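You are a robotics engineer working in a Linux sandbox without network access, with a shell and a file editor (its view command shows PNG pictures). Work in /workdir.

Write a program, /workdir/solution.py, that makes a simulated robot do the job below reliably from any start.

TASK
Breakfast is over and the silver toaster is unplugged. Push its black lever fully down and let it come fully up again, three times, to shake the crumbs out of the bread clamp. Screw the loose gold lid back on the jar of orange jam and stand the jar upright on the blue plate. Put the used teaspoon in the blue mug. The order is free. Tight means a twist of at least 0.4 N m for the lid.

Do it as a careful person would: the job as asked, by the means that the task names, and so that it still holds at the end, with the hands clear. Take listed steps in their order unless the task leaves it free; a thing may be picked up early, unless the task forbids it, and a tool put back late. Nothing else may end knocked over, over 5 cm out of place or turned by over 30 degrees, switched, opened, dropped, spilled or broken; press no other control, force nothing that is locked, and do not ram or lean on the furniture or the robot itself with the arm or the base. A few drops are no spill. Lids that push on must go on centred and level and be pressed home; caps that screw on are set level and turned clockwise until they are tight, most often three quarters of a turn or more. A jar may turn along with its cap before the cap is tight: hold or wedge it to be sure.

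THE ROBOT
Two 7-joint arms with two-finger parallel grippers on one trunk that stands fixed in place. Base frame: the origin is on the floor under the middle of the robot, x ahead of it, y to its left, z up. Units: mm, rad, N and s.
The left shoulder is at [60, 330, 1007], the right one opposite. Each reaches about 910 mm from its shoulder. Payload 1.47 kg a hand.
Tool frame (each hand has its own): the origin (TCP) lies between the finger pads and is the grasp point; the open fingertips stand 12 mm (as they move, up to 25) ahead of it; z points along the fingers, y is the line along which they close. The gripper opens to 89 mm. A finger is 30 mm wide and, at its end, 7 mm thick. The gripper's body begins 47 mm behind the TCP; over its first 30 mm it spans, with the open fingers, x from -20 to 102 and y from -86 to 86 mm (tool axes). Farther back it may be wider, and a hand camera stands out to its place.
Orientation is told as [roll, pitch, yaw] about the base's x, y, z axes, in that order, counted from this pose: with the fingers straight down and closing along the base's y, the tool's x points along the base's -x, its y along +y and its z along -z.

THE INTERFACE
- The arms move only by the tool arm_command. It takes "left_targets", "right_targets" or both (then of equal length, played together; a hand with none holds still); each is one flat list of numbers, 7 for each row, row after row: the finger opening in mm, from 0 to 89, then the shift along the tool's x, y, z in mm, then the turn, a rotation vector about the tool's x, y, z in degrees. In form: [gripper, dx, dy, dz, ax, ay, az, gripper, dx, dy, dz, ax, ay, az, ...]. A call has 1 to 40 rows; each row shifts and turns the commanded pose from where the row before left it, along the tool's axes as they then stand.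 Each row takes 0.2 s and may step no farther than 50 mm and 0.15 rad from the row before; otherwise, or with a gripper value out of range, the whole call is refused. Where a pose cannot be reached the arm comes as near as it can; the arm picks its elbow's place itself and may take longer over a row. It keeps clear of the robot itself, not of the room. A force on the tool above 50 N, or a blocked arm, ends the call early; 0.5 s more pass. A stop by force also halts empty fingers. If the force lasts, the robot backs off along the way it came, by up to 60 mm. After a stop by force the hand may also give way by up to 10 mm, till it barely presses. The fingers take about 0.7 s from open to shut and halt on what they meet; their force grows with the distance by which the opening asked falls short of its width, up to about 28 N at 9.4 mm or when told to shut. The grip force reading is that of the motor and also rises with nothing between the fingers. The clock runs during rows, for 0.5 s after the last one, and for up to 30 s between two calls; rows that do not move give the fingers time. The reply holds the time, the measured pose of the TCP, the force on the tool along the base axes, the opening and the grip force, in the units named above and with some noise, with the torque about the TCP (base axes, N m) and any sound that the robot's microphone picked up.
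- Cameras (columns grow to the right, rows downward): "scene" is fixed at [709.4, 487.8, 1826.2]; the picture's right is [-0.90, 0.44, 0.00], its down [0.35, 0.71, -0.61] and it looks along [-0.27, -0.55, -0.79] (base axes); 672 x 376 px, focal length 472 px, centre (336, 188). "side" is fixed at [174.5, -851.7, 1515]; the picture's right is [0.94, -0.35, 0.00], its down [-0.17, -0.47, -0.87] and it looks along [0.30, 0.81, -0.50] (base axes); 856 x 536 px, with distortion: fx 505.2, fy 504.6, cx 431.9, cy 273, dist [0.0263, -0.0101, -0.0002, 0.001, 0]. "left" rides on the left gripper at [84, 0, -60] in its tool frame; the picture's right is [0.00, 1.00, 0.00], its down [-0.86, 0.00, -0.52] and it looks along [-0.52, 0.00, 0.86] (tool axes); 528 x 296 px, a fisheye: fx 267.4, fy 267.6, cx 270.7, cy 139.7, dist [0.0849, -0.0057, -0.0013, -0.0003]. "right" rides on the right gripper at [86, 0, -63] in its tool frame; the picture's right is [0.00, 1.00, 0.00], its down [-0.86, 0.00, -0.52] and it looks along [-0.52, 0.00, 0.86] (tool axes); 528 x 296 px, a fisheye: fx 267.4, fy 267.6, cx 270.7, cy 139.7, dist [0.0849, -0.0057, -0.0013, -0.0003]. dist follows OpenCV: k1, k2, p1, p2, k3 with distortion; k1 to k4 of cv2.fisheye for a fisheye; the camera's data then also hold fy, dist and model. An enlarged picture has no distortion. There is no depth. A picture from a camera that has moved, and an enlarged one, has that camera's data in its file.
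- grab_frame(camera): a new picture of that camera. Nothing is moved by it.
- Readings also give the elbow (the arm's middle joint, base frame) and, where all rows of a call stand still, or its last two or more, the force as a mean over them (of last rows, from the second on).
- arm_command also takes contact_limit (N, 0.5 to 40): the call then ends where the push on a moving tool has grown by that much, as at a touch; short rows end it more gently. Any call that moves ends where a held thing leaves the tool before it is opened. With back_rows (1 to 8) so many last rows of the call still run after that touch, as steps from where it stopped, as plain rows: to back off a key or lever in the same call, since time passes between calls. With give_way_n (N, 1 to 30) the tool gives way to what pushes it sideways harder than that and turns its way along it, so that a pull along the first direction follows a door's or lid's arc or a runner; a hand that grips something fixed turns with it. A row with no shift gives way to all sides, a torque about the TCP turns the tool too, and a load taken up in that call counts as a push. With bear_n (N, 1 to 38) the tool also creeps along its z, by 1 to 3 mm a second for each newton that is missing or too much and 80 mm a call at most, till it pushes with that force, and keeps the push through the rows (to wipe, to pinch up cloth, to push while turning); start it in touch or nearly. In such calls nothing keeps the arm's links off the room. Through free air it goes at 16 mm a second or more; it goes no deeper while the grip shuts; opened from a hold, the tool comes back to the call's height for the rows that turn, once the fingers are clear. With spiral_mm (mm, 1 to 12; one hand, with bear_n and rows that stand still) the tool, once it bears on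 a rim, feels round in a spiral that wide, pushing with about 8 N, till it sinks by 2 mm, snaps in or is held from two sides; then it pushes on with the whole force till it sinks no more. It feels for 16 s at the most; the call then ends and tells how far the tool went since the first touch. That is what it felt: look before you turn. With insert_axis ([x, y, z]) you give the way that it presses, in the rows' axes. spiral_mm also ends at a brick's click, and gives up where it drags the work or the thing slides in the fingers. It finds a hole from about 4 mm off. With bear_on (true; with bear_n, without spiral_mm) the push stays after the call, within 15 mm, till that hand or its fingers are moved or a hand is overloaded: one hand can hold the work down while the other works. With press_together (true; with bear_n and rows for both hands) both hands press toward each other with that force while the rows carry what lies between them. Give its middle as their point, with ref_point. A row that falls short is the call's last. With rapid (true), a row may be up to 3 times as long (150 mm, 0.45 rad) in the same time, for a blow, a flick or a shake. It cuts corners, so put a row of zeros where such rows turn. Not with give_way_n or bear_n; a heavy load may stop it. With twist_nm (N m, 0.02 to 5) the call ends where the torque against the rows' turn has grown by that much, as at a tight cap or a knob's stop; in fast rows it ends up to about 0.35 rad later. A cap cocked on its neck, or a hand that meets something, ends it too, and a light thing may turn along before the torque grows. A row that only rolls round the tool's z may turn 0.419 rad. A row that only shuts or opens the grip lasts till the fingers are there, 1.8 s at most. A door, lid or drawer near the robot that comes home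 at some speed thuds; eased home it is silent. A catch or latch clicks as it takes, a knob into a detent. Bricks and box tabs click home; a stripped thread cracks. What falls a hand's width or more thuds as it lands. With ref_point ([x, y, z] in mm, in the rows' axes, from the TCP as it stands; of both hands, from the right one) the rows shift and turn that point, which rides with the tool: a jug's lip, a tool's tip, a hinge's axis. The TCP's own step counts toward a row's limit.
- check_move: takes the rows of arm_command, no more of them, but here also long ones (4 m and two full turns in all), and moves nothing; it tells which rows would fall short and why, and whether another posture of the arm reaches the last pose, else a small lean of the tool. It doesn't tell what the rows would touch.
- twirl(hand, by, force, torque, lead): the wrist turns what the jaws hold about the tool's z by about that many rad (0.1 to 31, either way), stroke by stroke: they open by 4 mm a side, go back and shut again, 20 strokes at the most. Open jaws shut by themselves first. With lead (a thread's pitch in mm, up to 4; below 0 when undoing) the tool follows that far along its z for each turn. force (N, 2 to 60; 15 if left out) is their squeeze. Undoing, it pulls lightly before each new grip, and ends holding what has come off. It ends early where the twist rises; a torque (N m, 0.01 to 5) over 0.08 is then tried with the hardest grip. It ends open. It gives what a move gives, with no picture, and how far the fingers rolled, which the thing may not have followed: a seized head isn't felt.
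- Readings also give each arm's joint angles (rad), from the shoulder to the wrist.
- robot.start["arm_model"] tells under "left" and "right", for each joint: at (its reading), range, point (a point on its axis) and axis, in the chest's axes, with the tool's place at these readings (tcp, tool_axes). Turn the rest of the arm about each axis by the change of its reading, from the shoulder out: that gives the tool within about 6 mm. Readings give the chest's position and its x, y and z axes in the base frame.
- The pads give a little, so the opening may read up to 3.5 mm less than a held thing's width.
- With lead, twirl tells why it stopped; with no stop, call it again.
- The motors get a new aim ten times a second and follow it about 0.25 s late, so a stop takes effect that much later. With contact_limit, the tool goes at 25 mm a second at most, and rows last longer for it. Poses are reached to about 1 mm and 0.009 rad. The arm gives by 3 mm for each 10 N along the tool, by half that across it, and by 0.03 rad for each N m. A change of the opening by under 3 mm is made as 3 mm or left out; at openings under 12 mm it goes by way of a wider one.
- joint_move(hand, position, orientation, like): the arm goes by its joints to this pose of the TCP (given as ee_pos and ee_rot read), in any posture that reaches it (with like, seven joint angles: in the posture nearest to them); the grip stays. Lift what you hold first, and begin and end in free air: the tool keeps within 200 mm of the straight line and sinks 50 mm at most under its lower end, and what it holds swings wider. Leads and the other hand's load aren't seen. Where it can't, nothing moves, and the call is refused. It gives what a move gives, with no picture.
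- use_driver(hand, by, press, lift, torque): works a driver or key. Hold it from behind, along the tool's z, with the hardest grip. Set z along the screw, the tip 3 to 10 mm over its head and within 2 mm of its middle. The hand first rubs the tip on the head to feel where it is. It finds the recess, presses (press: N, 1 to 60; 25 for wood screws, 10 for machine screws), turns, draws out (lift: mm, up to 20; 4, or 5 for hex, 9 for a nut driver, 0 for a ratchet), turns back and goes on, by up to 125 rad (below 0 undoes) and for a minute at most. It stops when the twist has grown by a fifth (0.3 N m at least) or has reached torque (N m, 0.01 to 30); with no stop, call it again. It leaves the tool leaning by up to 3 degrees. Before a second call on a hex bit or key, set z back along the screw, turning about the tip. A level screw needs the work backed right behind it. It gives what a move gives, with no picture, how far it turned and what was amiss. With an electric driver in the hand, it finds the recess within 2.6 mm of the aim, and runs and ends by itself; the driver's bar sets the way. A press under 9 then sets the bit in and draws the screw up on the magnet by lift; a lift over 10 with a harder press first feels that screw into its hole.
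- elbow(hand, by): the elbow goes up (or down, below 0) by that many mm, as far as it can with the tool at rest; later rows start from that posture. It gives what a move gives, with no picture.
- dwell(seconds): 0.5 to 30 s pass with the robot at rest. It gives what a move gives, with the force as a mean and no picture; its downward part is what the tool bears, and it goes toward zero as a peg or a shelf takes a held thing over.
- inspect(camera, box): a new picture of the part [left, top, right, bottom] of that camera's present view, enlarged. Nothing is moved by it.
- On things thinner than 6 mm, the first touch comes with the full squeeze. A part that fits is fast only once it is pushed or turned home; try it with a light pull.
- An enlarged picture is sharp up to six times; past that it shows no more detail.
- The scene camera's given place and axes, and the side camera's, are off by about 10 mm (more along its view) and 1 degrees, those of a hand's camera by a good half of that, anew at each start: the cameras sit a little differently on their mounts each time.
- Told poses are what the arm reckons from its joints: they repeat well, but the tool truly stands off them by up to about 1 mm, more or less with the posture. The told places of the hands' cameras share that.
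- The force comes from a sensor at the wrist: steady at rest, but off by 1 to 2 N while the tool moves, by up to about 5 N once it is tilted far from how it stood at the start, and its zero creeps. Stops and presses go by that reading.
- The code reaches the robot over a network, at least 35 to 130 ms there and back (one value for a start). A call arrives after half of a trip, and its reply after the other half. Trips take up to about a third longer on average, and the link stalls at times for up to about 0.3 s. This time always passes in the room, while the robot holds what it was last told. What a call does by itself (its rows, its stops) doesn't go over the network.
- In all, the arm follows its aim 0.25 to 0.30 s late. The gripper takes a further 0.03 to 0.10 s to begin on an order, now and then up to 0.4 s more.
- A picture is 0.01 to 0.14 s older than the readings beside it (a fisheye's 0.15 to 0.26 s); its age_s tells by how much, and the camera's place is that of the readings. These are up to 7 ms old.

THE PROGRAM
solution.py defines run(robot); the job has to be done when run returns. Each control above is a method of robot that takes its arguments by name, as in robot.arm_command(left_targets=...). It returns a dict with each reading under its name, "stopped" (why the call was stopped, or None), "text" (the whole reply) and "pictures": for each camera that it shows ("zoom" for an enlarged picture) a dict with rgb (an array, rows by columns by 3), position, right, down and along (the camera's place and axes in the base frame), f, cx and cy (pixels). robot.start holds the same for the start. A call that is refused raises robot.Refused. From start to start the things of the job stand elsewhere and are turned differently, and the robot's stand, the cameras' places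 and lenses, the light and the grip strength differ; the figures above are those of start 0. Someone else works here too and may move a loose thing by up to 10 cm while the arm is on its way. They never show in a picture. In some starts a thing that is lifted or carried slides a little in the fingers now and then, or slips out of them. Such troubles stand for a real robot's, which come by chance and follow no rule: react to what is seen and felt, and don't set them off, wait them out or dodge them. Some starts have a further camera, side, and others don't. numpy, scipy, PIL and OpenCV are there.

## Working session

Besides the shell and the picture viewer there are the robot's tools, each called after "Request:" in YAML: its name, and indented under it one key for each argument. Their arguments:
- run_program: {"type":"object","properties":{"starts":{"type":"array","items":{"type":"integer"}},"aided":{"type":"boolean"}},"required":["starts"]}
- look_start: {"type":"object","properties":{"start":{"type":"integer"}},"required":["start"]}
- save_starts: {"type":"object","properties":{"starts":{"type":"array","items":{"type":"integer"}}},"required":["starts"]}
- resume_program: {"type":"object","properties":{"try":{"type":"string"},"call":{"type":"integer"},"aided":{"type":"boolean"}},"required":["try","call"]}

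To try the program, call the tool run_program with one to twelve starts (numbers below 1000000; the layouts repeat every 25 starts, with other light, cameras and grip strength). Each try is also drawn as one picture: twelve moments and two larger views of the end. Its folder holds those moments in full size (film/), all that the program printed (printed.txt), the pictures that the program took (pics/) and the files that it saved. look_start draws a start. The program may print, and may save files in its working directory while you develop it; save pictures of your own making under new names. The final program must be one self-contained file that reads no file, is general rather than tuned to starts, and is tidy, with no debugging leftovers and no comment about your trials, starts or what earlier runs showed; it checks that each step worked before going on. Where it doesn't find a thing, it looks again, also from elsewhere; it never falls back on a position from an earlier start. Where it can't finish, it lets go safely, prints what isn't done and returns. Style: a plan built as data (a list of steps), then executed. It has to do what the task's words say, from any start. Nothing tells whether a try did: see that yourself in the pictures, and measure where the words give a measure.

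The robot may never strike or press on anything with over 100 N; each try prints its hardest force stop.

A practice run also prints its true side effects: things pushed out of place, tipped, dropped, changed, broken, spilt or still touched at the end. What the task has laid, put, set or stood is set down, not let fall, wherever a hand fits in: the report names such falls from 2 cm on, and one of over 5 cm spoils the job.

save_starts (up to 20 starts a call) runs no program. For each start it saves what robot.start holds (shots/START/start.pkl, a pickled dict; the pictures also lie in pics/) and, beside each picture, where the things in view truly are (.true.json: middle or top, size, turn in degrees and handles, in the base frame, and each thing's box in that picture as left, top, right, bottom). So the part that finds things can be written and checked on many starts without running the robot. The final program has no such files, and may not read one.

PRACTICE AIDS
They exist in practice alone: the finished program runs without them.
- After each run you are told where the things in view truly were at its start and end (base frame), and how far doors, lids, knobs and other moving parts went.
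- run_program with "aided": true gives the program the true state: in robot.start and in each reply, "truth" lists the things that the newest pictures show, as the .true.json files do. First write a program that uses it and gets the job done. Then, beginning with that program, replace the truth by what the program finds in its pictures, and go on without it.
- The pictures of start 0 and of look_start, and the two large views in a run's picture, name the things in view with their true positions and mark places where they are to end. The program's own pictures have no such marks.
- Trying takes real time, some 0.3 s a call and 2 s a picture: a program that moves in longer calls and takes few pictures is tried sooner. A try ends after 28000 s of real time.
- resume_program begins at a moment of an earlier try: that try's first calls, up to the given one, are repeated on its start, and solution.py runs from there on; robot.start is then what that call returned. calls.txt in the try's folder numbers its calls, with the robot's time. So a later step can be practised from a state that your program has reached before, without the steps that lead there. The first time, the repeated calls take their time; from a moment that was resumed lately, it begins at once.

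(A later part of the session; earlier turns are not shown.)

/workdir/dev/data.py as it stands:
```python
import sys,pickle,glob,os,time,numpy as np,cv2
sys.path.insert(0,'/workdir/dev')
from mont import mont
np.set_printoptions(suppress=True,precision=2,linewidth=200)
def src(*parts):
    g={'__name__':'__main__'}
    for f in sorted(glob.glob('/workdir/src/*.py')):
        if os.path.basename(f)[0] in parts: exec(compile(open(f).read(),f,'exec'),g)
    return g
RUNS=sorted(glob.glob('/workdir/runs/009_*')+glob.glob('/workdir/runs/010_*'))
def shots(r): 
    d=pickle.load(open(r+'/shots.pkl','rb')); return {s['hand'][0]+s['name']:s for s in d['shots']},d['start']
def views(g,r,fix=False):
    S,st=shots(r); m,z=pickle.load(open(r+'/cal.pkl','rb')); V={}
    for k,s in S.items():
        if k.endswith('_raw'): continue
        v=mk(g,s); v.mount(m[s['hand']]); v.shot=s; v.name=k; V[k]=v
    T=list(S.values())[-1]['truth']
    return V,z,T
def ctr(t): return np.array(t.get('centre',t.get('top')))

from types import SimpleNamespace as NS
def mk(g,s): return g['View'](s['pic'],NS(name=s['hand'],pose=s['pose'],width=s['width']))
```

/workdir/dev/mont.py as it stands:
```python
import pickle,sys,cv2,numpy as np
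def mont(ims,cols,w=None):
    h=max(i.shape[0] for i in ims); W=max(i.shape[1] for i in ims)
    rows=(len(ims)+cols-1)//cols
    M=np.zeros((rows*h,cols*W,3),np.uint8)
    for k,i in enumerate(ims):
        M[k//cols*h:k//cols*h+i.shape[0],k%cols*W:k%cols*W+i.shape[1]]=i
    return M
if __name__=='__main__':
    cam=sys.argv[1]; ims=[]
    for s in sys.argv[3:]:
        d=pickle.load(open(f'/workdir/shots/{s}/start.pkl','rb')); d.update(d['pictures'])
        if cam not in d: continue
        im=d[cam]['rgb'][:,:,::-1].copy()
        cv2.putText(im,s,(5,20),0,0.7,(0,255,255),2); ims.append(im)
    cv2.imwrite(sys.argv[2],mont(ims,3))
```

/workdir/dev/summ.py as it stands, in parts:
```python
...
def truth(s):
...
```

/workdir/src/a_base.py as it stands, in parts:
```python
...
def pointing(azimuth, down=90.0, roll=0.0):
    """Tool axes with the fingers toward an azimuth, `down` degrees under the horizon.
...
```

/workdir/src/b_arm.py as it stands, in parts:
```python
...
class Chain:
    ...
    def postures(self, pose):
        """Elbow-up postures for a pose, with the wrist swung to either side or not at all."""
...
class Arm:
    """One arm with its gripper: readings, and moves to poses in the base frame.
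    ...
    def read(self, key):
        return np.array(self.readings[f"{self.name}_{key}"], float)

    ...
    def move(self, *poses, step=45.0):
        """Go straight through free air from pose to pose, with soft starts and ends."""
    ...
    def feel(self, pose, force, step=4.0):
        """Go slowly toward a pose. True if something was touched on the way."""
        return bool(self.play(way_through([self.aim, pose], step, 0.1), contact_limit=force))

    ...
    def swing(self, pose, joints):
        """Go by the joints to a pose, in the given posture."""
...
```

```bash
cd /workdir && cat src/c_view.py src/d_round.py src/e_outline.py
```

```text
# ---------------------------------------------------------------- pictures

def ramp(values, low, high):
    return np.clip((values - low) / (high - low), 0, 1)


class View:
    """An enlarged picture from a hand camera, with the camera's place."""

    def __init__(self, picture, arm):
        self.hand = arm.name
        self.rgb = np.ascontiguousarray(picture["rgb"])
        self.focal, self.centre = picture["f"], np.array([picture["cx"], picture["cy"]])
        axes = np.c_[picture["right"], picture["down"], picture["along"]]
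        self.told = np.array(picture["position"]), Rotation.from_matrix(axes).as_matrix()
        self.mount(np.zeros(6))
        self.clear = self.beside_fingers(arm.pose, arm.width)
        self.colours = self.sort_colours()

    def beside_fingers(self, pose, opening):
        """1 where the picture shows the room, 0 where the hand's own fingers may hide it."""
        clear = np.ones(self.rgb.shape[:2], np.uint8)
        inner, tip = opening / 2 - 3, fingertip(opening) + 2
        for side in (-1, 1):
            corners = np.array([[x, side * (inner + y), z] for x in (-17, 17)
                                for y, z in ((0, tip), (15, tip), (0, -45), (45, -45))])
            cv2.fillConvexPoly(clear, cv2.convexHull(self.project(pose[0] + corners @ pose[1].T).astype(np.int32)), 0)
        return clear

    def sort_colours(self):
        """How surely each pixel is gold, orange or blue (0 to 1); how cool and how light it is."""
        red, green, blue = np.log(cv2.GaussianBlur(self.rgb.astype(np.float32), (0, 0), 0.8) + 8).transpose(2, 0, 1)
        return {"gold": ramp(green - blue, 0.33, 0.6) * ramp(red - green, 0.45, 0.3),
                "orange": ramp(red - blue, 0.6, 0.95) * ramp(red - green, 0.28, 0.4) * ramp(green - blue, 0.2, 0.35),
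                "blue": ramp(blue - red, 0.15, 0.5), "cool": np.minimum(green - red, 0.1), "light": green}

    def mount(self, error):
        """Correct the told place by the camera's shift (mm) and turn (degrees) on its mount."""
        self.origin = self.told[0] + self.told[1] @ error[:3]
        self.axes = self.told[1] @ turn(np.radians(error[3:]))

    def project(self, points):
        local = (np.asarray(points, float) - self.origin) @ self.axes
        return self.centre + self.focal * local[..., :2] / np.maximum(local[..., 2:], 1.0)

    def sample(self, image, points):
        """An image's values where a grid of points shows; 0 outside it."""
        return cv2.remap(image, self.project(points).astype(np.float32), None, cv2.INTER_LINEAR)

    def rays(self, pixels):
        local = (np.asarray(pixels, float) - self.centre) / self.focal
        return local @ self.axes[:, :2].T + self.axes[:, 2]

    def on_level(self, pixels, z):
        """Where the rays of these pixels meet a level plane."""
        rays = self.rays(pixels)
        return self.origin + rays * (z - self.origin[2]) / np.minimum(rays[..., 2:], -1e-3)


def shared_features(views):
    """Spots seen in two views: (one view, the other, their pixels in each)."""
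    sift, matcher = cv2.SIFT_create(1500, contrastThreshold=0.02), cv2.BFMatcher()
    found = [(view, *sift.detectAndCompute(cv2.cvtColor(view.rgb, cv2.COLOR_RGB2GRAY), view.clear))
             for view in views]
    for (a, spots_a, looks_a), (b, spots_b, looks_b) in itertools.combinations(found, 2):
        if min(len(spots_a), len(spots_b)) < 2:
            continue
        pairs = [(spots_a[best.queryIdx].pt, spots_b[best.trainIdx].pt)
                 for best, second in matcher.knnMatch(looks_a, looks_b, 2) if best.distance < 0.75 * second.distance]
        if pairs:
            yield a, b, *np.array(pairs).transpose(1, 0, 2) - 0.25


def calibrate(views, level=None):
    """Make all views agree on the counter's grain.

    Returns both cameras' mount errors, the counter's height (unless given) and points where it is bare.
    """
    shared = list(shared_features(views))
    if not shared:
        raise Failed("the pictures share nothing")

    def on_counter(guess):
        for view in views:
            view.mount(guess[:6] if view.hand == "left" else guess[6:12])
        z = level or guess[12]
        return np.concatenate([np.stack([a.on_level(in_a, z), b.on_level(in_b, z)], 1)[..., :2]
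                               for a, b, in_a, in_b in shared])

    def mismatch(guess):
        return np.diff(on_counter(guess), axis=1)[:, 0]

    def agreeing(guess, reach):
        return np.linalg.norm(mismatch(guess), axis=1) < reach

    lowest = min(view.origin[2] for view in views)
    guess = prior = max((np.r_[np.zeros(12), z] for z in np.arange(lowest - 600, lowest - 100, 10)),
                        key=lambda flat: agreeing(flat, 12).sum())
    slack = np.r_[np.tile([6.0, 6.0, 6.0, 0.6, 0.6, 0.6], 2), 50.0]
    for reach in (25, 6, 2.5):
        kept = agreeing(guess, reach)
        if kept.sum() < 100:
            raise Failed("the pictures share too little of the counter")
        guess = optimize.least_squares(lambda g: np.r_[mismatch(g)[kept].ravel(), (g - prior) / slack], guess,
                                       loss="soft_l1", f_scale=reach / 4).x
    return {"left": guess[:6], "right": guess[6:12]}, level or guess[12], on_counter(guess)[kept, 0]


def top_grid(view, z, step):
    """A level grid of points over what the view shows from steeply above."""
    reach = 1.6 * (view.origin[2] - z)
    offsets = np.arange(-reach, reach, step)
    return at(view.origin, z) + np.stack(np.meshgrid(offsets, offsets, [0.0], indexing="ij"), -1)[:, :, 0]

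# ---------------------------------------------------------------- finding round things

@dataclass(frozen=True)
class Round:
    """A round thing: its colour, and its coloured part as rings of (radius, height)."""
    colour: str
    rings: tuple
    height: float
    mouth: float = 0.0

    @property
    def radius(self):
        return max(radius for radius, _ in self.rings)


ROUND = {
    "lid": Round("gold", ((30.5, 1), (30.5, 13)), 14),
    "jar": Round("orange", ((32, 4), (35.5, 15), (35.5, 55), (31, 72)), 103),
    "mug": Round("blue", ((36, 2), (39, 15), (39, 94)), 95, mouth=37),
    "plate": Round("blue", ((65, 0), (99, 19)), 20),
}
CIRCLE = np.array([heading(angle) for angle in range(0, 360, 9)])


def climb(score, start, steps):
    """The nearest peak of a score, sought with ever smaller steps."""
    best = np.array(start, float)
    top = score(best)
    for step in steps:
        for _ in range(12):
            tries = [best + sign * shift for shift in np.eye(len(best)) * step for sign in (1, -1)]
            scores = [score(trial) for trial in tries]
            if max(scores) <= top:
                break
            best, top = tries[int(np.argmax(scores))], max(scores)
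    return best, top


def outline(view, foot, rings, spare=0.0):
    points = np.concatenate([foot + (radius + spare) * CIRCLE + z * UP for radius, z in rings])
    return cv2.convexHull(view.project(points).astype(np.float32))[:, 0]


def outline_fit(view, shape, foot):
    """How well the colour fills the thing's outline and ends there, and how much of it is in view."""
    outer, inner = outline(view, foot, shape.rings, 7.0), outline(view, foot, shape.rings)
    mouth = outline(view, foot, [(shape.mouth, shape.height)]) if shape.mouth else []
    left, top = np.maximum(outer.min(0), 0).astype(int)
    right, bottom = np.minimum(outer.max(0) + 1, view.clear.shape[::-1]).astype(int)
    if right <= left or bottom <= top or np.abs(outer).max() > 3000:
        return 0.0, 0.0
    zones = np.zeros((bottom - top, right - left), np.uint8)
    for zone, corners in ((1, outer), (2, inner), (1, mouth)):
        if len(corners):
            cv2.fillConvexPoly(zones, np.round(16 * (corners - [left, top])).astype(np.int32), zone, shift=4)
    zones *= view.clear[top:bottom, left:right]
    counts = np.bincount(zones.ravel(), minlength=3)
    sums = np.bincount(zones.ravel(), view.colours[shape.colour][top:bottom, left:right].ravel(), 3)
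    _, spill, fill = sums / np.maximum(counts, 1)
    return fill - spill, min(1.0, counts[1:].sum() / cv2.contourArea(outer)) ** 2


def round_fit(views, shape, foot):
    fits, weights = np.array([outline_fit(view, shape, foot) for view in views]).T
    return fits @ weights / (weights.sum() + 0.05)


def find_round(views, shape, level):
    """The foot of a round thing that stands at this level; None if the views don't show it."""
    guesses = []
    for view in views:
        blobs = ((view.colours[shape.colour] > 0.5) * view.clear).astype(np.uint8)
        _, _, stats, centres = cv2.connectedComponentsWithStats(cv2.morphologyEx(blobs, cv2.MORPH_OPEN, np.ones((3, 3))))
        for area, centre in zip(stats[1:, cv2.CC_STAT_AREA], centres[1:]):
            spot = view.on_level(centre, level + shape.rings[-1][1] / 2)
            size = np.sqrt(area) * np.linalg.norm(spot - view.origin) / view.focal
            if size > 0.7 * shape.radius and all(gap(spot, other) > 0.6 * shape.radius for other in guesses):
                guesses.append(spot)

    def score(xy):
        return round_fit(views, shape, at(xy, level))

    around = np.array(list(itertools.product((-1, -0.5, 0, 0.5, 1), repeat=2))) * shape.radius * 0.8
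    peaks = [climb(score, max(guess[:2] + around, key=score), (12, 5)) for guess in guesses]
    if not peaks:
        return None
    xy, fit = climb(score, max(peaks, key=lambda peak: peak[1])[0], (3, 1.5, 0.7, 0.3))
    return at(xy, level) if fit > 0.4 else None


def find_handle(views, foot):
    """The bearing of the mug's handle: the blue that stands out from its body."""
    angles = np.arange(0, 360, 6)
    loops = np.array([[foot + reach * heading(angle) + z * UP
                       for reach, z in ((52, 82), (66, 75), (72, 58), (66, 38), (52, 26))] for angle in angles])
    votes = np.zeros(len(angles))
    for view in views:
        body = np.clip(outline(view, foot, ROUND["mug"].rings, 3.0), -3000, 3000).astype(np.int32)
        votes += view.sample(cv2.fillConvexPoly(view.colours["blue"].copy(), body, 0), loops).sum(1)
    return angles[np.argmax(votes)]


def centre_on_rim(view, foot):
    """The open jar's foot, sharpened by the dark ring that its glass rim shows from above."""
    shade = cv2.GaussianBlur(view.rgb[..., 0].astype(np.float32), (0, 0), 1.0)

    def score(xy):
        rings = at(xy, foot[2] + 102) + np.array([24.2, 26.7, 29.2])[:, None, None] * CIRCLE
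        inside, rim, outside = np.log(8 + view.sample(shade, rings))
        return np.mean(inside + outside - 2 * rim)

    starts = [foot[:2] + shift for shift in itertools.product(np.arange(-4, 4.1, 1), repeat=2)]
    return at(climb(score, max(starts, key=score), (0.5, 0.2))[0], foot[2])

# ---------------------------------------------------------------- finding the teaspoon and the lever

class Outline:
    """A thing with two like flanks, known by pairs of points just inside and just outside its outline.

    The pairs are (x, y, z inside, x, y, z outside) along one flank, in two parts that must both show.
    `contrast` is by how much the cue differs inside; `facing` is the side from which it can be seen.
    """

    def __init__(self, parts, cue, contrast, facing):
        flank = np.concatenate(parts).reshape(-1, 2, 3).swapaxes(0, 1)
        self.probes = np.stack([flank, flank * [1, -1, 1]], 1).reshape(-1, 3)
        self.split, self.cue, self.contrast, self.facing = len(parts[0]), cue, contrast, np.array(facing)

    def fits(self, views, places, level):
        """For each place (x, y, bearing): how clearly the views show the thing there, from 0 to 1."""
        places = np.atleast_2d(places)
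        turns = turn(np.radians(places[:, 2:]) * UP)
        points = self.probes @ turns.transpose(0, 2, 1) + np.c_[places[:, :2], np.full(len(places), level)][:, None]
        total, weight = 0.0, 0.3
        for view in views:
            values = view.sample(view.colours[self.cue], points).reshape(len(places), 2, 2, -1)
            steps = np.tanh((values[:, 0] - values[:, 1]) / self.contrast)
            steps = np.maximum((steps.mean(1) + steps.min(1)) / 2, -0.3)
            first, second = (np.maximum(part.mean(1), 0) for part in np.split(steps, [self.split], 1))
            sight = view.origin - points.mean(1)
            squarely = np.sum(sight * (turns @ self.facing), 1) > 0.6 * np.linalg.norm(sight, axis=1)
            seen = squarely * view.sample(view.clear, points).mean(1) ** 4
            total, weight = total + seen * np.sqrt(first * second), weight + seen
        return total / weight


def spoon_outline():
    """x runs from the spoon's middle toward its bowl."""
    along, arc = np.linspace(-65, 18, 16), np.radians(np.linspace(0, 125, 8))
    half, height = np.interp(along, (-60, 18), (4.5, 2.5)), np.interp(along, (-70, -30, 18), (2, 5, 12))
    handle = np.c_[along, 0.4 * half, height, along, half + 2.5, height]
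    ends = [[48 + 19 * np.cos(a), 11.5 * np.sin(a), 10, 48 + 26.5 * np.cos(a), 18 * np.sin(a), 10] for a in arc]
    ends += [[-67, y, 2, -74, y, 2] for y in (1, 2.5)]
    return Outline((handle, ends), "cool", 0.1, (0, 0, 1))


def lever_outline():
    """The raised knob over its slot; x runs from the knob's middle into the toaster."""
    slot = [[14, 1.5, z, 14, 6, z] for z in range(78, 125, 8)] + [[14, y, 75.5, 14, y, 69.5] for y in (0, 1, 2)]
    knob = [[x, 13, 161, x, 19.5, 161] for x in (-4, 0, 4)]
    knob += [[-8, y, 157, -11.5, y, 153] for y in (8, 12)] + [[9, y, 162, 13, y, 166] for y in (8, 12)]
    return Outline((slot, knob), "light", -0.5, (-1, 0, 0.2))


SPOON, LEVER = spoon_outline(), lever_outline()
LEVER_TOP, LEVER_TRAVEL = 162.0, 76.0


def find_spoon(views, level):
    """The middle of the spoon on the counter and the bearing of its bowl; None if it isn't seen."""
    bowls = []
    for view in views:
        grid = top_grid(view, level + 10, 3.0)
        cool = view.colours["cool"] - np.median(view.colours["cool"])
        cool = view.sample(np.minimum(cool, 0.15) * view.clear, grid)
        blob = ndimage.gaussian_filter(cool, 3) - ndimage.gaussian_filter(cool, 8)
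        peaks = (blob == ndimage.maximum_filter(blob, 7)) & (blob > 0.025)
        bowls += list(grid[peaks][np.argsort(-blob[peaks])[:40], :2])
    angles = np.arange(0, 360, 4.0)
    back = -48 * np.array([heading(angle)[:2] for angle in angles])
    guesses = []
    for bowl in bowls:
        places = np.c_[bowl + back, angles]
        fits = SPOON.fits(views, places, level)
        guesses.append((fits.max(), places[fits.argmax()]))
    guesses.sort(key=lambda guess: -guess[0])
    peaks = [climb(lambda place: SPOON.fits(views, place, level)[0], place, (6, 3, 1.5, 0.5))
             for _, place in guesses[:6]]
    place, fit = max(peaks, key=lambda peak: peak[1], default=(None, 0))
    return (at(place, level), place[2]) if fit > 0.47 else None


def find_lever(views, level, near=(750, 0), reach=(250, 450)):
    """The top of the toaster's raised knob, sought about a place; None if it isn't seen."""
    def score(xy):
        return LEVER.fits(views, [*xy, 0], level)[0]

    across = np.arange(-reach[1], reach[1], 3.0) + near[1]
    rows = np.array([np.c_[np.full(len(across), x), across, np.zeros(len(across))]
                     for x in np.arange(-reach[0], reach[0], 4.0) + near[0]])
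    fits = np.concatenate([LEVER.fits(views, row, level) for row in rows])
    xy, fit = climb(score, rows.reshape(-1, 3)[fits.argmax(), :2], (2, 1, 0.4))
    return at(xy, level + LEVER_TOP) if fit > 0.4 else None
```

```bash
cd /workdir && cat dev/e7.py dev/lib0.py dev/summ.py dev/log.sh dev/mm.py dev/show.py; cat dev/e6.py dev/e5.py
```

```text
import pickle,sys,traceback
def things(rep): return {t['name']+('_top' if 'top' in t else ''):t for t in rep.get('truth',[])}
def proj(p,P):
    P=np.atleast_2d(P)-p['position']; x,y,z=P@p['right'],P@p['down'],P@p['along']
    r=np.hypot(x,y)+1e-9; t=np.arctan2(r,z); k=p['dist']; d=t*(1+k[0]*t**2+k[1]*t**4+k[2]*t**6+k[3]*t**8)/r
    return np.c_[p['cx']+p['f']*x*d,p['cy']+p['fy']*y*d]
def run(robot):
    sys.stdout=open('log.txt','w',buffering=1); np.set_printoptions(suppress=True,precision=2)
    rd=dict(robot.start); A={h:Arm(robot,rd,h) for h in('left','right')}; T=things(robot.start); shots=[]
    def keep(a,name,r):
        T.update(things(r)); p=list(r['pictures'].values())[0]
        shots.append(dict(name=name,hand=a.name,pic=p,pose=a.pose,width=a.width,truth=dict(T))); return p
    def goto(a,pos,rot):
        pose=(np.array(pos,float),rot); qs=list(a.chain.postures(pose))
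        if not qs: print('no posture',a.name,pos); return False
        q=min(qs,key=lambda q:np.abs(q-a.joints).sum()); t=rd['t']
        try: a.swing(pose,q)
        except Failed as e: print('FAIL',e); return False
        a.rest(1); print(a.name,pos,round(rd['t']-t,1),q,a.joints-q); return True
    def zoom(a,name,box): return keep(a,name,robot.inspect(camera=a.name,box=[int(x) for x in box]))
    def close(a,name,P,w):
        p=keep(a,name+'_raw',robot.grab_frame(camera=a.name)); u,v=proj(p,P)[0]
        l=np.clip(u-w/2,0,528-w); t=np.clip(v-w/2,0,296-w); zoom(a,name,[l,t,l+w,t+w])
    park=lambda a: goto(a,[300,a.chain.side*430,1280],pointing(a.chain.side*110))
    park(A['left'])
    for h in('right','left'):
        a=A[h]; s=a.chain.side
        for n,(pos,rot) in enumerate([([400,s*60,1280],pointing(180)),([400,s*330,1280],pointing(180+s*25)),([520,s*260,1190],pointing(s*90)),([600,s*300,1260],pointing(0,55)),([560,s*20,1260],pointing(-s*25,55))]):
            if goto(a,pos,rot):
                keep(a,f'sv{n}_raw',robot.grab_frame(camera=h)); zoom(a,f'sv{n}',[110,0,430,240])
        if h=='right':
            for name,key,dz in(('lid','lid',20),('jar','apricot jam jar',45),('spoon','teaspoon',30),('mug','mug blue_top',130)):
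                if key not in T: continue
                t=T[key]; c=np.array(t.get('centre',t.get('top'))); az=bearing(c-a.chain.shoulder)
                rot={'lid':pointing(-60),'jar':pointing(az,90 if gap(c,a.chain.shoulder)<600 else 50),'spoon':pointing(t['yaw']+180,105),'mug':pointing(az+35,35)}[name]
                if name=='spoon': c=c-heading(t['yaw'])*25
                pos=c+UP*dz-rot[:,2]*110
                hi=1170
                while hi>pos[2]+20 and not list(a.chain.postures((at(pos,hi),rot))): hi-=25
                if not goto(a,at(pos,hi),rot): continue
                try:
                    a.move(pos); a.rest(1); close(a,name,c,200); a.move(at(pos,hi))
                    if hi<1170: a.move(at(pos-heading(az)*90,1170))
                except Failed as e: print('FAIL',name,e)
        lev=np.array(T['toaster lever']['handles'][0])
        rot=pointing(0,45,-90*s)
        if goto(a,lev+[-150,0,130],rot): close(a,'lever',lev-[0,0,30],200)
        park(a)
    pickle.dump(dict(shots=shots,start={k:v for k,v in robot.start.items()}),open('shots.pkl','wb'))
import numpy as np, cv2, pickle, time
from scipy.spatial.transform import Rotation as Rot
R0=np.diag([-1.,1.,-1.])
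def rot_of(rpy): return Rot.from_euler('xyz',rpy).as_matrix()@R0
def rpy_of(R): return Rot.from_matrix(R@R0.T).as_euler('xyz')
def tool(yaw=0,pitch=0,roll=0):
    return rot_of(np.radians([roll,pitch,yaw]))
class Bot:
    def __init__(s,robot):
        s.r=robot; s.last=robot.start; s.grip={h:min(89,s.last[h+'_width']) for h in('left','right')}; s.n=0
    def pose(s,h): return np.array(s.last[h+'_ee_pos']),rot_of(s.last[h+'_ee_rot'])
    def rows(s,h,p1,R1=None,g=None,step=40,astep=0.13,frm=None):
        p0,Ra=frm if frm is not None else s.pose(h)
        R1=Ra if R1 is None else R1
        g=s.grip[h] if g is None else g
        rv=Rot.from_matrix(Ra.T@R1).as_rotvec(); d=np.array(p1,float)-p0
        n=int(max(1,np.ceil(np.linalg.norm(d)/step),np.ceil(np.linalg.norm(rv)/astep)))
        out=[];R=Ra
        for i in range(n):
            out.append([g,*(R.T@d/n),*np.degrees(rv/n)]); R=R@Rot.from_rotvec(rv/n).as_matrix()
        return out
    def send(s,h,rows,**kw):
        s.grip[h]=rows[-1][0]
        for i in range(0,len(rows),40):
            s.last=s.r.arm_command(**{h+'_targets':[float(x) for r in rows[i:i+40] for x in r]},**kw)
            if s.last['stopped']: break
        s.show(h); return s.last
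    def go(s,h,p,R=None,g=None,step=40,astep=0.13,**kw):
        return s.send(h,s.rows(h,p,R,g,step,astep),**kw)
    def hand(s,h,g): return s.send(h,[[g,0,0,0,0,0,0]])
    def show(s,h):
        l=s.last
        print(h,'t',l['t'],l[h+'_ee_pos'],np.round(np.degrees(l[h+'_ee_rot']),1),'F',l[h+'_force'],'T',l[h+'_ft_torque'],'w',l[h+'_width'],l[h+'_grasp_force'],'q',l[h+'_joint angles'],'STOP' if l['stopped'] else '',l['stopped'] or '')
    def note(s):
        print('   >>',[x for x in s.last['text'].split('\n') if not x.startswith(('left_','right_','chest','t:'))])
    def snap(s,name,cam,box=None):
        r=s.r.grab_frame(camera=cam) if box is None else s.r.inspect(camera=cam,box=[int(b) for b in box])
        p=list(r['pictures'].values())[0]
        pickle.dump(dict(p,reply={k:v for k,v in r.items() if k!='pictures'},state={k:v for k,v in s.last.items() if k!='pictures'}),open(f'{name}.pkl','wb'))
        cv2.imwrite(f'{name}.png',p['rgb'][:,:,::-1]); return r
def project(p,P):
    P=np.atleast_2d(P)-p['position']; x,y,z=P@p['right'],P@p['down'],P@p['along']
    fy=p.get('fy',p['f'])
    if p.get('model')=='fisheye':
        r=np.hypot(x,y)+1e-9; t=np.arctan2(r,z); k=p['dist']; d=t*(1+k[0]*t**2+k[1]*t**4+k[2]*t**6+k[3]*t**8)/r
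        return np.c_[p['cx']+p['f']*x*d,p['cy']+fy*y*d]
    return np.c_[p['cx']+p['f']*x/z,p['cy']+fy*y/z]
def box_at(p,P,w):
    u,v=project(p,P)[0]; H,W=p['rgb'].shape[:2]; h=w*H/W
    l=np.clip(u-w/2,0,W-w); t=np.clip(v-h/2,0,H-h); return [l,t,l+w,t+h]
def things(rep): return {t['name']+('_top' if 'top' in t else ''):t for t in rep.get('truth',[])}
def aim(az,down,roll=0):
    az,down=np.radians([az,down]); z=np.array([np.cos(az)*np.cos(down),np.sin(az)*np.cos(down),-np.sin(down)])
    y=np.array([np.sin(az),-np.cos(az),0]); x=np.cross(y,z)
    return np.c_[x,y,z]@Rot.from_euler('z',roll,degrees=True).as_matrix()
def tofile():
    import sys; sys.stdout=open('log.txt','w',buffering=1); np.set_printoptions(suppress=True)
def jm(b,h,p,R,like=None):
    kw={} if like is None else dict(like=[float(x) for x in like])
    b.last=b.r.joint_move(hand=h,position=[float(x) for x in p],orientation=[float(x) for x in rpy_of(R)],**kw); b.show(h); b.note()
import pickle,json,glob,os,sys
import numpy as np
def truth(s):
    T={}
    for f in glob.glob(f'/workdir/shots/{s}/pics/*.true.json'):
        cam=f.split('_')[-1].split('.')[0]
        for t in json.load(open(f))['things']:
            k=t['name']+('_top' if 'top' in t else '')
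            T.setdefault(k,dict(t,boxes={}))
            if 'box' in t: T[k]['boxes'][cam]=t['box']
    return T
if __name__=='__main__':
  for s in sorted(int(x) for x in os.listdir('/workdir/shots')):
    d=pickle.load(open(f'/workdir/shots/{s}/start.pkl','rb')); d.update(d['pictures'])
    print('==',s,[ (c,d[c]['rgb'].shape[:2],round(d[c]['f'])) for c in ('scene','side','left','right') if c in d], d['chest position'], d['left_ee_pos'],d['left_ee_rot'],d['right_ee_pos'],d['right_ee_rot'], d['scene']['position'], d.get('side',{}).get('position'))
    for k,t in sorted(truth(s).items()):
        print('    ',k,t.get('centre',t.get('top')),t.get('size'),t.get('yaw'),t.get('handles',''),t.get('shut_open',''),list(t['boxes']))
#!/bin/bash
R=$(ls -d /workdir/runs/* | tail -1); echo $R; cut -c1-${1:-330} $R/log.txt
import sys,cv2
sys.path.insert(0,'/workdir/dev')
from mont import mont
import os
cols=int(sys.argv[1]); sc=float(os.environ.get('SC',1))
ims=[]
for f in sys.argv[2:]:
    im=cv2.imread(f)
    if sc!=1: im=cv2.resize(im,None,fx=sc,fy=sc,interpolation=cv2.INTER_AREA)
    cv2.putText(im,f.replace('runs/','').replace('/pics','')[-34:],(3,14),0,0.45,(0,255,255),1); ims.append(im)
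cv2.imwrite('/workdir/dev/m.png',mont(ims,cols))
import sys,pickle,cv2,os; sys.path.insert(0,'/workdir/dev')
from mont import mont
ims=[]; sc=float(os.environ.get('SC',0.6))
for r in sys.argv[3:]:
  for s in pickle.load(open(r+'/shots.pkl','rb'))['shots']:
    import re
    if not re.fullmatch(sys.argv[2],s['hand'][0]+s['name']): continue
    im=cv2.resize(s['pic']['rgb'][:,:,::-1],None,fx=sc,fy=sc,interpolation=cv2.INTER_AREA); cv2.putText(im,r.split('start')[-1]+' '+s['hand'][0]+s['name'],(3,14),0,0.5,(0,255,255),1); ims.append(im)
cv2.imwrite('/workdir/dev/m.png',mont(ims,int(sys.argv[1])))
def run(robot):
    tofile()
    b=Bot(robot); T=things(robot.start); S=robot.start['pictures']
    sp=T['teaspoon']
    def tr(name,P,key,w=150):
        r=b.snap(name,'side',box_at(S['side'],P,w)); t=things(r)
        print('   TRUTH',{k[-5:]:(v['centre'],v.get('yaw'),v.get('tilt'),v.get('foot_top_z')) for k,v in t.items() if key in k}); return t.get('teaspoon')
    h='right'; c=np.array(sp['centre']); a=np.radians(sp['yaw']); u=np.array([np.cos(a),np.sin(a),0])
    R=tool(10,-35); 
    b.go(h,c+[-40,0,200],R); b.go(h,[c[0]-60,c[1]-10,960],R); r=b.snap('p0',h); p=r['pictures'][h]; b.snap('p1',h,box_at(p,c,260))
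    b.go(h,c+[-40,0,200],R)
    R=tool(sp['yaw'],-31); b.go(h,c+[0,0,200]+u*60,R); r=b.snap('p2',h); p=r['pictures'][h]; b.snap('p3',h,box_at(p,c,160))
    for n,(back,tilt,up) in enumerate([(45,0,0.7),(35,0,0.7),(45,-15,0.7),(35,-15,0.7),(25,-15,0.7),(35,-25,0.7)]):
        print('TRY',back,tilt,up)
        R=tool(sp['yaw'],tilt); g=c-u*back; g[2]=915; g=g-R[:,2]*25
        b.go(h,g+[0,0,30],R,g=22)
        b.go(h,g+[0,0,12],R)
        b.go(h,g-[0,0,5],R,step=2,contact_limit=3)
        b.go(h,b.pose(h)[0]+[0,0,up],R)
        b.hand(h,0); p=b.pose(h)[0]
        b.go(h,p+[0,0,15],R,step=5); b.send(h,[[0]*7]*3); tr(f'g{n}',c,'spoon')
        b.go(h,p,R,step=5); b.hand(h,22)
        b.go(h,p+[0,0,30],R)
        sp=tr('x',c,'spoon'); c=np.array(sp['centre']); a=np.radians(sp['yaw']); u=np.array([np.cos(a),np.sin(a),0])
def run(robot):
    tofile()
    b=Bot(robot); T=things(robot.start); S=robot.start['pictures']
    lev=np.array(T['toaster lever']['handles'][0]); sp=T['teaspoon']; mug=np.array(T['mug blue_top']['top'])
    def tr(name,P,key,w=200):
        r=b.snap(name,'side',box_at(S['side'],P,w)); t=things(r)
        print('   TRUTH',{k[-5:]:(v['centre'],v.get('now'),v.get('yaw'),v.get('tilt'),v.get('foot_top_z')) for k,v in t.items() if key in k})
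    b.go('right',[350,-350,1250],tool(0))
    h='left'; R=aim(0,45,90); print(R)
    tip=lambda p: np.array(p)-R[:,2]*24.3
    b.hand(h,0)
    jm(b,h,tip(lev+[-100,0,120]),R,[0.3,0,0,1.5,0,0.8,-1.5])
    b.go(h,tip(lev+[0,0,25])); tr('l0',lev,'lever'); b.snap('l0h',h)
    b.go(h,tip(lev+[0,0,-5]),step=3,contact_limit=1.5); tr('l1',lev,'lever')
    for i in range(8):
        b.go(h,b.pose(h)[0]+[0,0,-9],step=5)
    tr('l2',lev,'lever')
    for i in range(5):
        b.go(h,b.pose(h)[0]+[0,0,-2],step=2); b.note()
        if b.last['left_force'][2]>25: break
    tr('l3',lev,'lever');b.snap('l3h',h)
    b.go(h,tip(lev+[0,0,25]),step=8); b.note(); tr('l4',lev,'lever')
    b.go(h,tip(lev+[-200,150,200]))
    h='right'; c=np.array(sp['centre']); a=np.radians(sp['yaw']); u=np.array([np.cos(a),np.sin(a),0])
    R=tool(sp['yaw'],-15); g=c-u*48; g[2]=915+30
    b.go(h,g+[0,0,120],R,g=35); b.snap('sp0',h)
    b.go(h,g+[0,0,10],R)
    b.go(h,g-[0,0,10],R,step=2,contact_limit=3); tr('sp1',c,'spoon')
    b.go(h,b.pose(h)[0]+[0,0,2.5],R)
    b.hand(h,0); tr('sp2',c,'spoon')
    b.go(h,g+[0,0,30],R); tr('sp3',c,'spoon');b.snap('sp3h',h)
    b.go(h,g+[0,0,200],R)
    R=aim(15,30); pm=mug+[10,3,0]; pm[2]=1180
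    b.go(h,[600,-300,1200],aim(15,75))
    b.go(h,pm,R); tr('sp4',pm-[0,0,100],'spoon',260); b.snap('sp4h',h)
    b.go(h,pm-[0,0,120],R)
    b.go(h,pm-[0,0,160],R,step=3,contact_limit=2); tr('sp5',mug+[0,0,100],'spoon'); b.snap('sp5h',h)
    b.hand(h,30); b.note(); tr('sp6',mug+[0,0,100],'spoon')
    b.go(h,b.pose(h)[0]-R[:,2]*70+[0,0,10],R); b.note(); tr('sp7',mug+[0,0,100],'spoon')
    b.go(h,b.pose(h)[0]+[0,0,100],R); b.snap('sp8h',h)
```

View /workdir/start0/pics/000_scene.png

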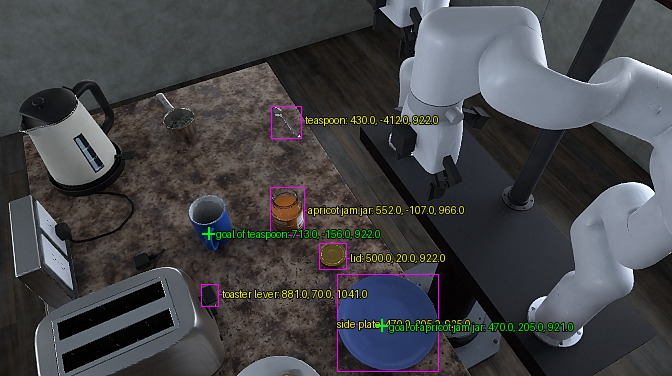

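View /workdir/start0/pics/000_side.png

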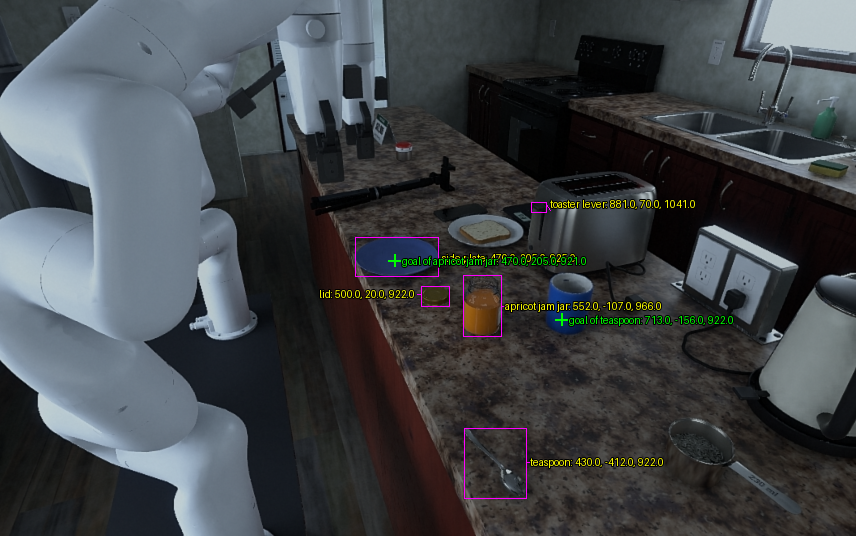

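```bash
cd /workdir && python - <<'E'
import sys; sys.path.insert(0,'dev')
from summ import truth
from data import *
for s in range(25):
    T=truth(s)
    print(s,{k[:9]:(ctr(T[k])[:2].astype(int).tolist() if k in T else None) for k in ['lid','apricot jam jar','mug blue_top','side plate_top','teaspoon']}, T.get('toaster lever',{}).get('handles'), T.get('teaspoon',{}).get('yaw'),T.get('mug blue_top',{}).get('yaw'))
E
```

```text
0 {'lid': [500, 20], 'apricot j': [552, -107], 'mug blue_': [713, -156], 'side plat': [470, 205], 'teaspoon': [430, -412]} [[762.0, 70.0, 1078.0]] -80.0 72.0
1 {'lid': [550, 70], 'apricot j': [691, 77], 'mug blue_': [617, -400], 'side plat': [524, 479], 'teaspoon': [536, -97]} [[812.0, 120.0, 1078.0]] -64.0 -126.0
2 {'lid': [450, -30], 'apricot j': [617, -96], 'mug blue_': [466, -477], 'side plat': [415, 163], 'teaspoon': [462, -287]} [[712.0, 20.0, 1078.0]] 91.0 -139.0
3 {'lid': [500, 20], 'apricot j': [464, 134], 'mug blue_': [472, -186], 'side plat': [491, 312], 'teaspoon': [682, -100]} [[762.0, 70.0, 1078.0]] 78.0 -176.0
4 {'lid': [450, 70], 'apricot j': [556, -75], 'mug blue_': [738, -223], 'side plat': [421, 359], 'teaspoon': [468, -240]} [[712.0, 120.0, 1078.0]] 147.0 -89.0
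5 {'lid': [500, 70], 'apricot j': [709, 53], 'mug blue_': [733, -250], 'side plat': [509, 466], 'teaspoon': [411, -63]} [[762.0, 120.0, 1078.0]] 63.0 82.0
6 {'lid': [500, 120], 'apricot j': [676, 17], 'mug blue_': [561, -340], 'side plat': [465, 307], 'teaspoon': [419, -210]} [[762.0, 170.0, 1078.0]] 95.0 111.0
7 {'lid': [500, 20], 'apricot j': [631, -138], 'mug blue_': [579, -367], 'side plat': [466, 256], 'teaspoon': [446, -305]} [[762.0, 70.0, 1078.0]] 123.0 13.0
8 {'lid': [500, 20], 'apricot j': [666, -13], 'mug blue_': [629, -209], 'side plat': [467, 298], 'teaspoon': [600, -375]} [[762.0, 70.0, 1078.0]] -158.0 -150.0
9 {'lid': None, 'apricot j': [734, -139], 'mug blue_': [572, -248], 'side plat': [421, 356], 'teaspoon': [386, -181]} [[712.0, 120.0, 1078.0]] -68.0 28.0
10 {'lid': [450, -30], 'apricot j': [572, -194], 'mug blue_': [608, -378], 'side plat': [432, 200], 'teaspoon': [700, -189]} [[712.0, 20.0, 1078.0]] 130.0 60.0
11 {'lid': [450, 70], 'apricot j': [572, 82], 'mug blue_': [756, -186], 'side plat': [439, 290], 'teaspoon': [614, -160]} [[712.0, 120.0, 1078.0]] -62.0 173.0
12 {'lid': [500, 120], 'apricot j': [666, -28], 'mug blue_': [531, -317], 'side plat': [470, 343], 'teaspoon': [453, -191]} [[762.0, 170.0, 1078.0]] 142.0 -102.0
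13 {'lid': [500, 20], 'apricot j': [723, -160], 'mug blue_': [473, -173], 'side plat': [486, 401], 'teaspoon': [563, -323]} [[762.0, 70.0, 1078.0]] 89.0 87.0
14 {'lid': None, 'apricot j': [699, -231], 'mug blue_': [490, -461], 'side plat': [439, 380], 'teaspoon': [508, -203]} [[712.0, 70.0, 1078.0]] -2.0 -62.0
15 {'lid': [500, 20], 'apricot j': [637, 29], 'mug blue_': [675, -337], 'side plat': [472, 245], 'teaspoon': [457, -202]} [[762.0, 70.0, 1078.0]] -174.0 71.0
16 {'lid': [500, 120], 'apricot j': [701, -34], 'mug blue_': [557, -353], 'side plat': [483, 303], 'teaspoon': [439, -205]} [[762.0, 170.0, 1078.0]] 58.0 72.0
17 {'lid': [500, 20], 'apricot j': [660, -30], 'mug blue_': [440, -239], 'side plat': [480, 222], 'teaspoon': [512, -392]} [[762.0, 70.0, 1078.0]] -120.0 26.0
18 {'lid': [500, 70], 'apricot j': [802, -115], 'mug blue_': [711, 7], 'side plat': [516, 269], 'teaspoon': [435, -170]} [[762.0, 120.0, 1078.0]] -172.0 119.0
19 {'lid': None, 'apricot j': [786, -187], 'mug blue_': [555, -370], 'side plat': [468, 228], 'teaspoon': [516, -101]} [[762.0, 70.0, 1078.0]] -97.0 179.0
20 {'lid': [500, 20], 'apricot j': [671, -54], 'mug blue_': [437, -393], 'side plat': [473, 271], 'teaspoon': [409, -20]} [[762.0, 70.0, 1078.0]] -99.0 126.0
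21 {'lid': [450, 20], 'apricot j': [716, -80], 'mug blue_': [487, -144], 'side plat': [431, 353], 'teaspoon': [619, -113]} [[712.0, 70.0, 1078.0]] 76.0 78.0
22 {'lid': [500, 20], 'apricot j': [694, 75], 'mug blue_': [765, -291], 'side plat': [483, 218], 'teaspoon': [514, -154]} [[762.0, 70.0, 1078.0]] 85.0 -178.0
23 {'lid': [500, 20], 'apricot j': [670, 11], 'mug blue_': [754, -155], 'side plat': [478, 204], 'teaspoon': [558, -221]} [[762.0, 70.0, 1078.0]] -83.0 -141.0
24 {'lid': [450, 20], 'apricot j': [654, 35], 'mug blue_': [498, -331], 'side plat': [459, 240], 'teaspoon': [418, -139]} [[712.0, 70.0, 1078.0]] -49.0 174.0
```

```bash
cd /workdir && python - <<'E'
import re
s=open('dev/t_plan.py').read()
s=s.replace("    P={}\n","    P={}\n    if 'lid' not in T: T['lid']={'centre':np.array(T['toaster lever']['handles'][0])-[262,50,0]}\n")
open('dev/t_plan.py','w').write(s)
E
python dev/t_plan.py 0
```

```text
 0  jar[ 552 -107] feel ok | hold l c7 dn5 rm6 / r c0 dn90 rm23 | serve l c47 dn70 rm80 | lever l c37 dn45 rm43 | spoon r c10 dn75 rm30 1s
 1  jar[691  77] feel ok | move l c47 dn70 rm26[480 180] | hold r c3 dn5 rm29 / l c3 dn90 rm11 | serve l c40 dn90 rm165 | lever l c39 dn45 rm43 | spoon r c12 dn75 rm28 1s
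 2  jar[617 -96] feel ok | hold l c17 dn5 rm8 / r c0 dn90 rm21 | serve r c47 dn70 rm29 | lever l c36 dn45 rm43 | spoon r c40 dn90 rm28 1s
 3  jar[464 134] feel ok | move NONE!!! | hold NONE!!! | serve l c40 dn90 rm182 | lever l c37 dn45 rm43 | spoon r c15 dn75 rm30 2s
 4  jar[556 -75] feel ok | hold l c3 dn5 rm56 / r c0 dn90 rm24 | serve l c47 dn70 rm115 | lever l c34 dn45 rm43 | spoon r c9 dn75 rm30 1s
 5  jar[709  53] feel ok | move l c60 dn40 rm13[540 -60] | hold l c3 dn5 rm14 / r c0 dn90 rm23 | serve l c47 dn70 rm57 | lever l c37 dn45 rm43 | spoon r c12 dn75 rm30 1s
 6  jar[676  17] feel ok | move l c47 dn70 rm47[520 -20] | hold l c3 dn5 rm6 / r c9 dn90 rm24 | serve l c40 dn90 rm116 | lever l c36 dn45 rm43 | spoon r c10 dn75 rm25 1s
 7  jar[ 631 -138] feel ok | hold l c17 dn5 rm46 / r c0 dn90 rm24 | serve r c47 dn70 rm99 | lever l c37 dn45 rm43 | spoon r c23 dn82 rm16 1s
 8  jar[666 -13] feel ok | move l c47 dn70 rm34[ 440 -100] | hold l c3 dn5 rm36 / r c6 dn90 rm24 | serve l c40 dn90 rm82 | lever l c37 dn45 rm43 | spoon r c10 dn75 rm29 1s
 9  jar[ 734 -139] feel ok | move r c47 dn70 rm48[480 -60] | hold l c3 dn5 rm40 / r c0 dn90 rm20 | serve l c40 dn90 rm75 | lever l c34 dn45 rm43 | spoon r c11 dn75 rm30 1s
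10  jar[ 572 -194] feel ok | hold l c3 dn5 rm30 / r c0 dn90 rm24 | serve r c47 dn70 rm54 | lever l c36 dn45 rm43 | spoon r c39 dn90 rm30 1s
11  jar[572  82] feel ok | hold r c3 dn5 rm29 / l c6 dn90 rm23 | serve l c40 dn90 rm35 | lever l c34 dn45 rm43 | spoon r c11 dn75 rm30 1s
12  jar[666 -28] feel ok | move l c47 dn70 rm74[520 -20] | hold l c3 dn5 rm16 / r c9 dn90 rm24 | serve l c40 dn90 rm120 | lever l c36 dn45 rm43 | spoon r c30 dn75 rm7 1s
13  jar[ 723 -160] feel ok | move r c47 dn70 rm46[580 -80] | hold l c3 dn5 rm20 / r c12 dn90 rm24 | serve l c47 dn70 rm25 | lever l c37 dn45 rm43 | spoon r c14 dn75 rm30 1s
14  jar[ 699 -231] feel ok | move r c47 dn70 rm26[ 400 -100] | hold l c3 dn5 rm90 / r c6 dn90 rm24 | serve l c40 dn90 rm64 | lever l c35 dn45 rm43 | spoon r c14 dn75 rm29 1s
15  jar[637  29] feel ok | move l c47 dn70 rm26[420 -80] | hold l c3 dn5 rm9 / r c6 dn90 rm24 | serve l c40 dn90 rm75 | lever l c37 dn45 rm43 | spoon r c10 dn75 rm30 1s
16  jar[701 -34] feel ok | move r c47 dn70 rm69[520 -20] | hold l c3 dn5 rm6 / r c9 dn90 rm24 | serve l c40 dn90 rm94 | lever l c36 dn45 rm43 | spoon r c11 dn75 rm30 1s
17  jar[660 -30] feel ok | move l c47 dn70 rm39[ 440 -100] | hold l c3 dn5 rm7 / r c6 dn90 rm24 | serve l c40 dn90 rm38 | lever l c37 dn45 rm43 | spoon r c9 dn75 rm28 2s
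18  jar[ 802 -115] feel ok | move r c55 dn55 rm26[540 -60] | hold l c3 dn5 rm7 / r c0 dn90 rm23 | serve l c47 dn70 rm64 | lever l c47 dn55 rm29 | spoon r c10 dn75 rm28 1s
19  jar[ 786 -187] feel ok | move r c52 dn55 rm27[ 420 -220] | hold l c3 dn5 rm20 / r c0 dn90 rm24 | serve l c47 dn70 rm41 | lever l c37 dn45 rm43 | spoon r c13 dn75 rm30 1s
20  jar[671 -54] feel ok | move r c47 dn70 rm33[600 -60] | hold l c17 dn5 rm8 / r c3 dn90 rm11 | serve l c47 dn70 rm91 | lever l c37 dn45 rm43 | spoon r c11 dn75 rm27 2s
21  jar[716 -80] feel ok | move r c60 dn40 rm26[400 140] | hold r c3 dn5 rm40 / l c6 dn90 rm24 | serve l c40 dn90 rm145 | lever l c35 dn45 rm43 | spoon r c31 dn75 rm11 2s
22  jar[694  75] feel ok | move l c60 dn40 rm20[ 640 -140] | hold l c27 dn5 rm10 / r c0 dn90 rm24 | serve r c47 dn70 rm53 | lever l c37 dn45 rm43 | spoon r c11 dn75 rm30 1s
23  jar[670  11] feel ok | move l c52 dn55 rm31[ 440 -100] | hold l c13 dn5 rm26 / r c6 dn90 rm24 | serve l c40 dn90 rm79 | lever l c37 dn45 rm43 | spoon r c10 dn75 rm29 2s
24  jar[654  35] feel ok | move l c55 dn55 rm10[580   0] | hold r c13 dn5 rm10 / l c3 dn90 rm22 | serve l c47 dn70 rm66 | lever l c35 dn45 rm43 | spoon r c12 dn75 rm30 2s
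```

```bash
cd /workdir && cat > dev/e8.py <<'E'
import sys
def run(robot):
    sys.stdout=open('log.txt','w',buffering=1); np.set_printoptions(suppress=True,precision=2)
    rd=dict(robot.start); A={h:Arm(robot,rd,h) for h in('left','right')}
    def goto(a,pos,rot):
        pose=(np.array(pos,float),rot); qs=list(a.chain.postures(pose))
        if not qs: print('no posture',a.name,pos); return False
        a.swing(pose,min(qs,key=lambda q:np.abs(q-a.joints).sum())); return True
    a=A['right']
    goto(a,[540,-280,1190],pointing(30,5))
    for down in (0,3,5,8,12,20):
        R=pointing(30,down)
        a.move((np.array([600,-260,990.]),R)); 
        t=a.feel((np.array([600,-260,920.]),R),3,3); print(down,t,a.pos-[0,0,915],a.read('force'),a.read('ft_torque'),a.joints)
        a.move((np.array([600,-260,990.]),R))
        if down==5:
            robot.grab_frame(camera='side'); robot.inspect(camera='side',box=[150,150,600,450])
E
cat src/a_base.py src/b_arm.py dev/e8.py > solution.py
```

```text
(no output)
```

Request:
run_program:
  starts: [1]
  aided: true

```text
start 1: the program ran to its end; ended at 35 s after 21 calls; force stops 0; side effects: none; picture: runs/011_start1/film.png
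truly, at the start (base frame, mm): toaster lever middle [931.0, 120.0, 1041.0], slid to -0.0 (shut 0.0, open 76.0); apricot jam jar middle [691.0, 77.0, 966.0], turned -175.0 degrees; side plate top [524.0, 479.0, 921.0], turned -82.0 degrees; teaspoon middle [536.0, -97.0, 922.0], turned -64.0 degrees; mug blue top [617.0, -400.0, 922.0], turned -126.0 degrees; lid middle [550.0, 70.0, 922.0], turned -90.0 degrees
truly, at the end (base frame, mm): toaster lever middle [931.0, 120.0, 1041.0], slid to -0.0 (shut 0.0, open 76.0); apricot jam jar middle [691.0, 77.0, 966.0], turned -175.0 degrees; side plate top [524.0, 479.0, 921.0], turned -82.0 degrees; teaspoon middle [536.0, -97.0, 922.0], turned -64.0 degrees; mug blue top [617.0, -400.0, 922.0], turned -126.0 degrees; mug middle [606.0, -415.0, 962.0], turned -126.0 degrees; measuring cup middle [750.0, -500.0, 941.0], turned -78.0 degrees; kettle switch middle [889.0, -400.0, 953.0], turned to 0.0 degrees (shut 0.0, open 14.0); lid middle [550.0, 70.0, 922.0], turned -90.0 degrees; toaster plug middle [930.0, -101.0, 927.0], turned -90.0 degrees; kettle cord middle [971.0, -260.0, 921.0]; toaster browning dial middle [822.0, 90.0, 953.0], turned to 100.0 degrees (shut 0.0, open 250.0); toaster cord middle [948.0, -27.0, 949.0]; kettle middle [970.0, -459.0, 1029.0], turned -140.0 degrees; kettle base middle [994.0, -439.0, 926.0], turned -140.0 degrees
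truly, parts that move: toaster lever slides from 0 (shut) to 76 (open) mm: -0 at the start, -0 to -0 on the way, -0 at the end; kettle switch turns from 0 (shut) to 14 (open) degrees: 0 at the start, 0 to 0 on the way, 0 at the end; toaster browning dial turns from 0 (shut) to 250 (open) degrees: 100 at the start, 100 to 100 on the way, 100 at the end
```

```bash
cd /workdir && dev/log.sh; ls runs/011_start1/pics
```

```text
/workdir/runs/011_start1
0 True [ 599.6 -260.2   54.8] [-0.1  0.3 -0.5] [ 0.   -0.09 -0.01] [-0.09  0.07 -0.01  2.53  2.44  1.14 -2.8 ]
3 True [ 600.3 -259.5   50.7] [-0.4  0.  -0.5] [ 0.01 -0.1   0.  ] [-0.08  0.06 -0.01  2.52  2.43  1.07 -2.78]
5 True [ 600.4 -260.    47.5] [-0.4  0.1 -0.8] [ 0.04 -0.14 -0.04] [-0.07  0.04 -0.    2.51  2.42  1.01 -2.77]
8 True [ 600.1 -260.4   42.7] [-0.2  0.  -0.7] [ 0.03 -0.12  0.01] [-0.07  0.04  0.    2.5   2.4   0.94 -2.74]
12 True [ 600.5 -259.9   36.4] [-0.5  0.5  0. ] [ 0.   -0.05 -0.06] [-0.06  0.03  0.01  2.47  2.35  0.85 -2.69]
20 True [ 599.8 -259.4   23.6] [0.  0.5 0. ] [-0.02 -0.03 -0.02] [-0.04  0.03  0.04  2.42  2.29  0.68 -2.6 ]
000_left.json
000_left.png
000_right.json
000_right.png
000_scene.json
000_scene.png
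000_side.json
000_side.png
014_side.json
014_side.png
015_zoom.json
015_zoom.png
```

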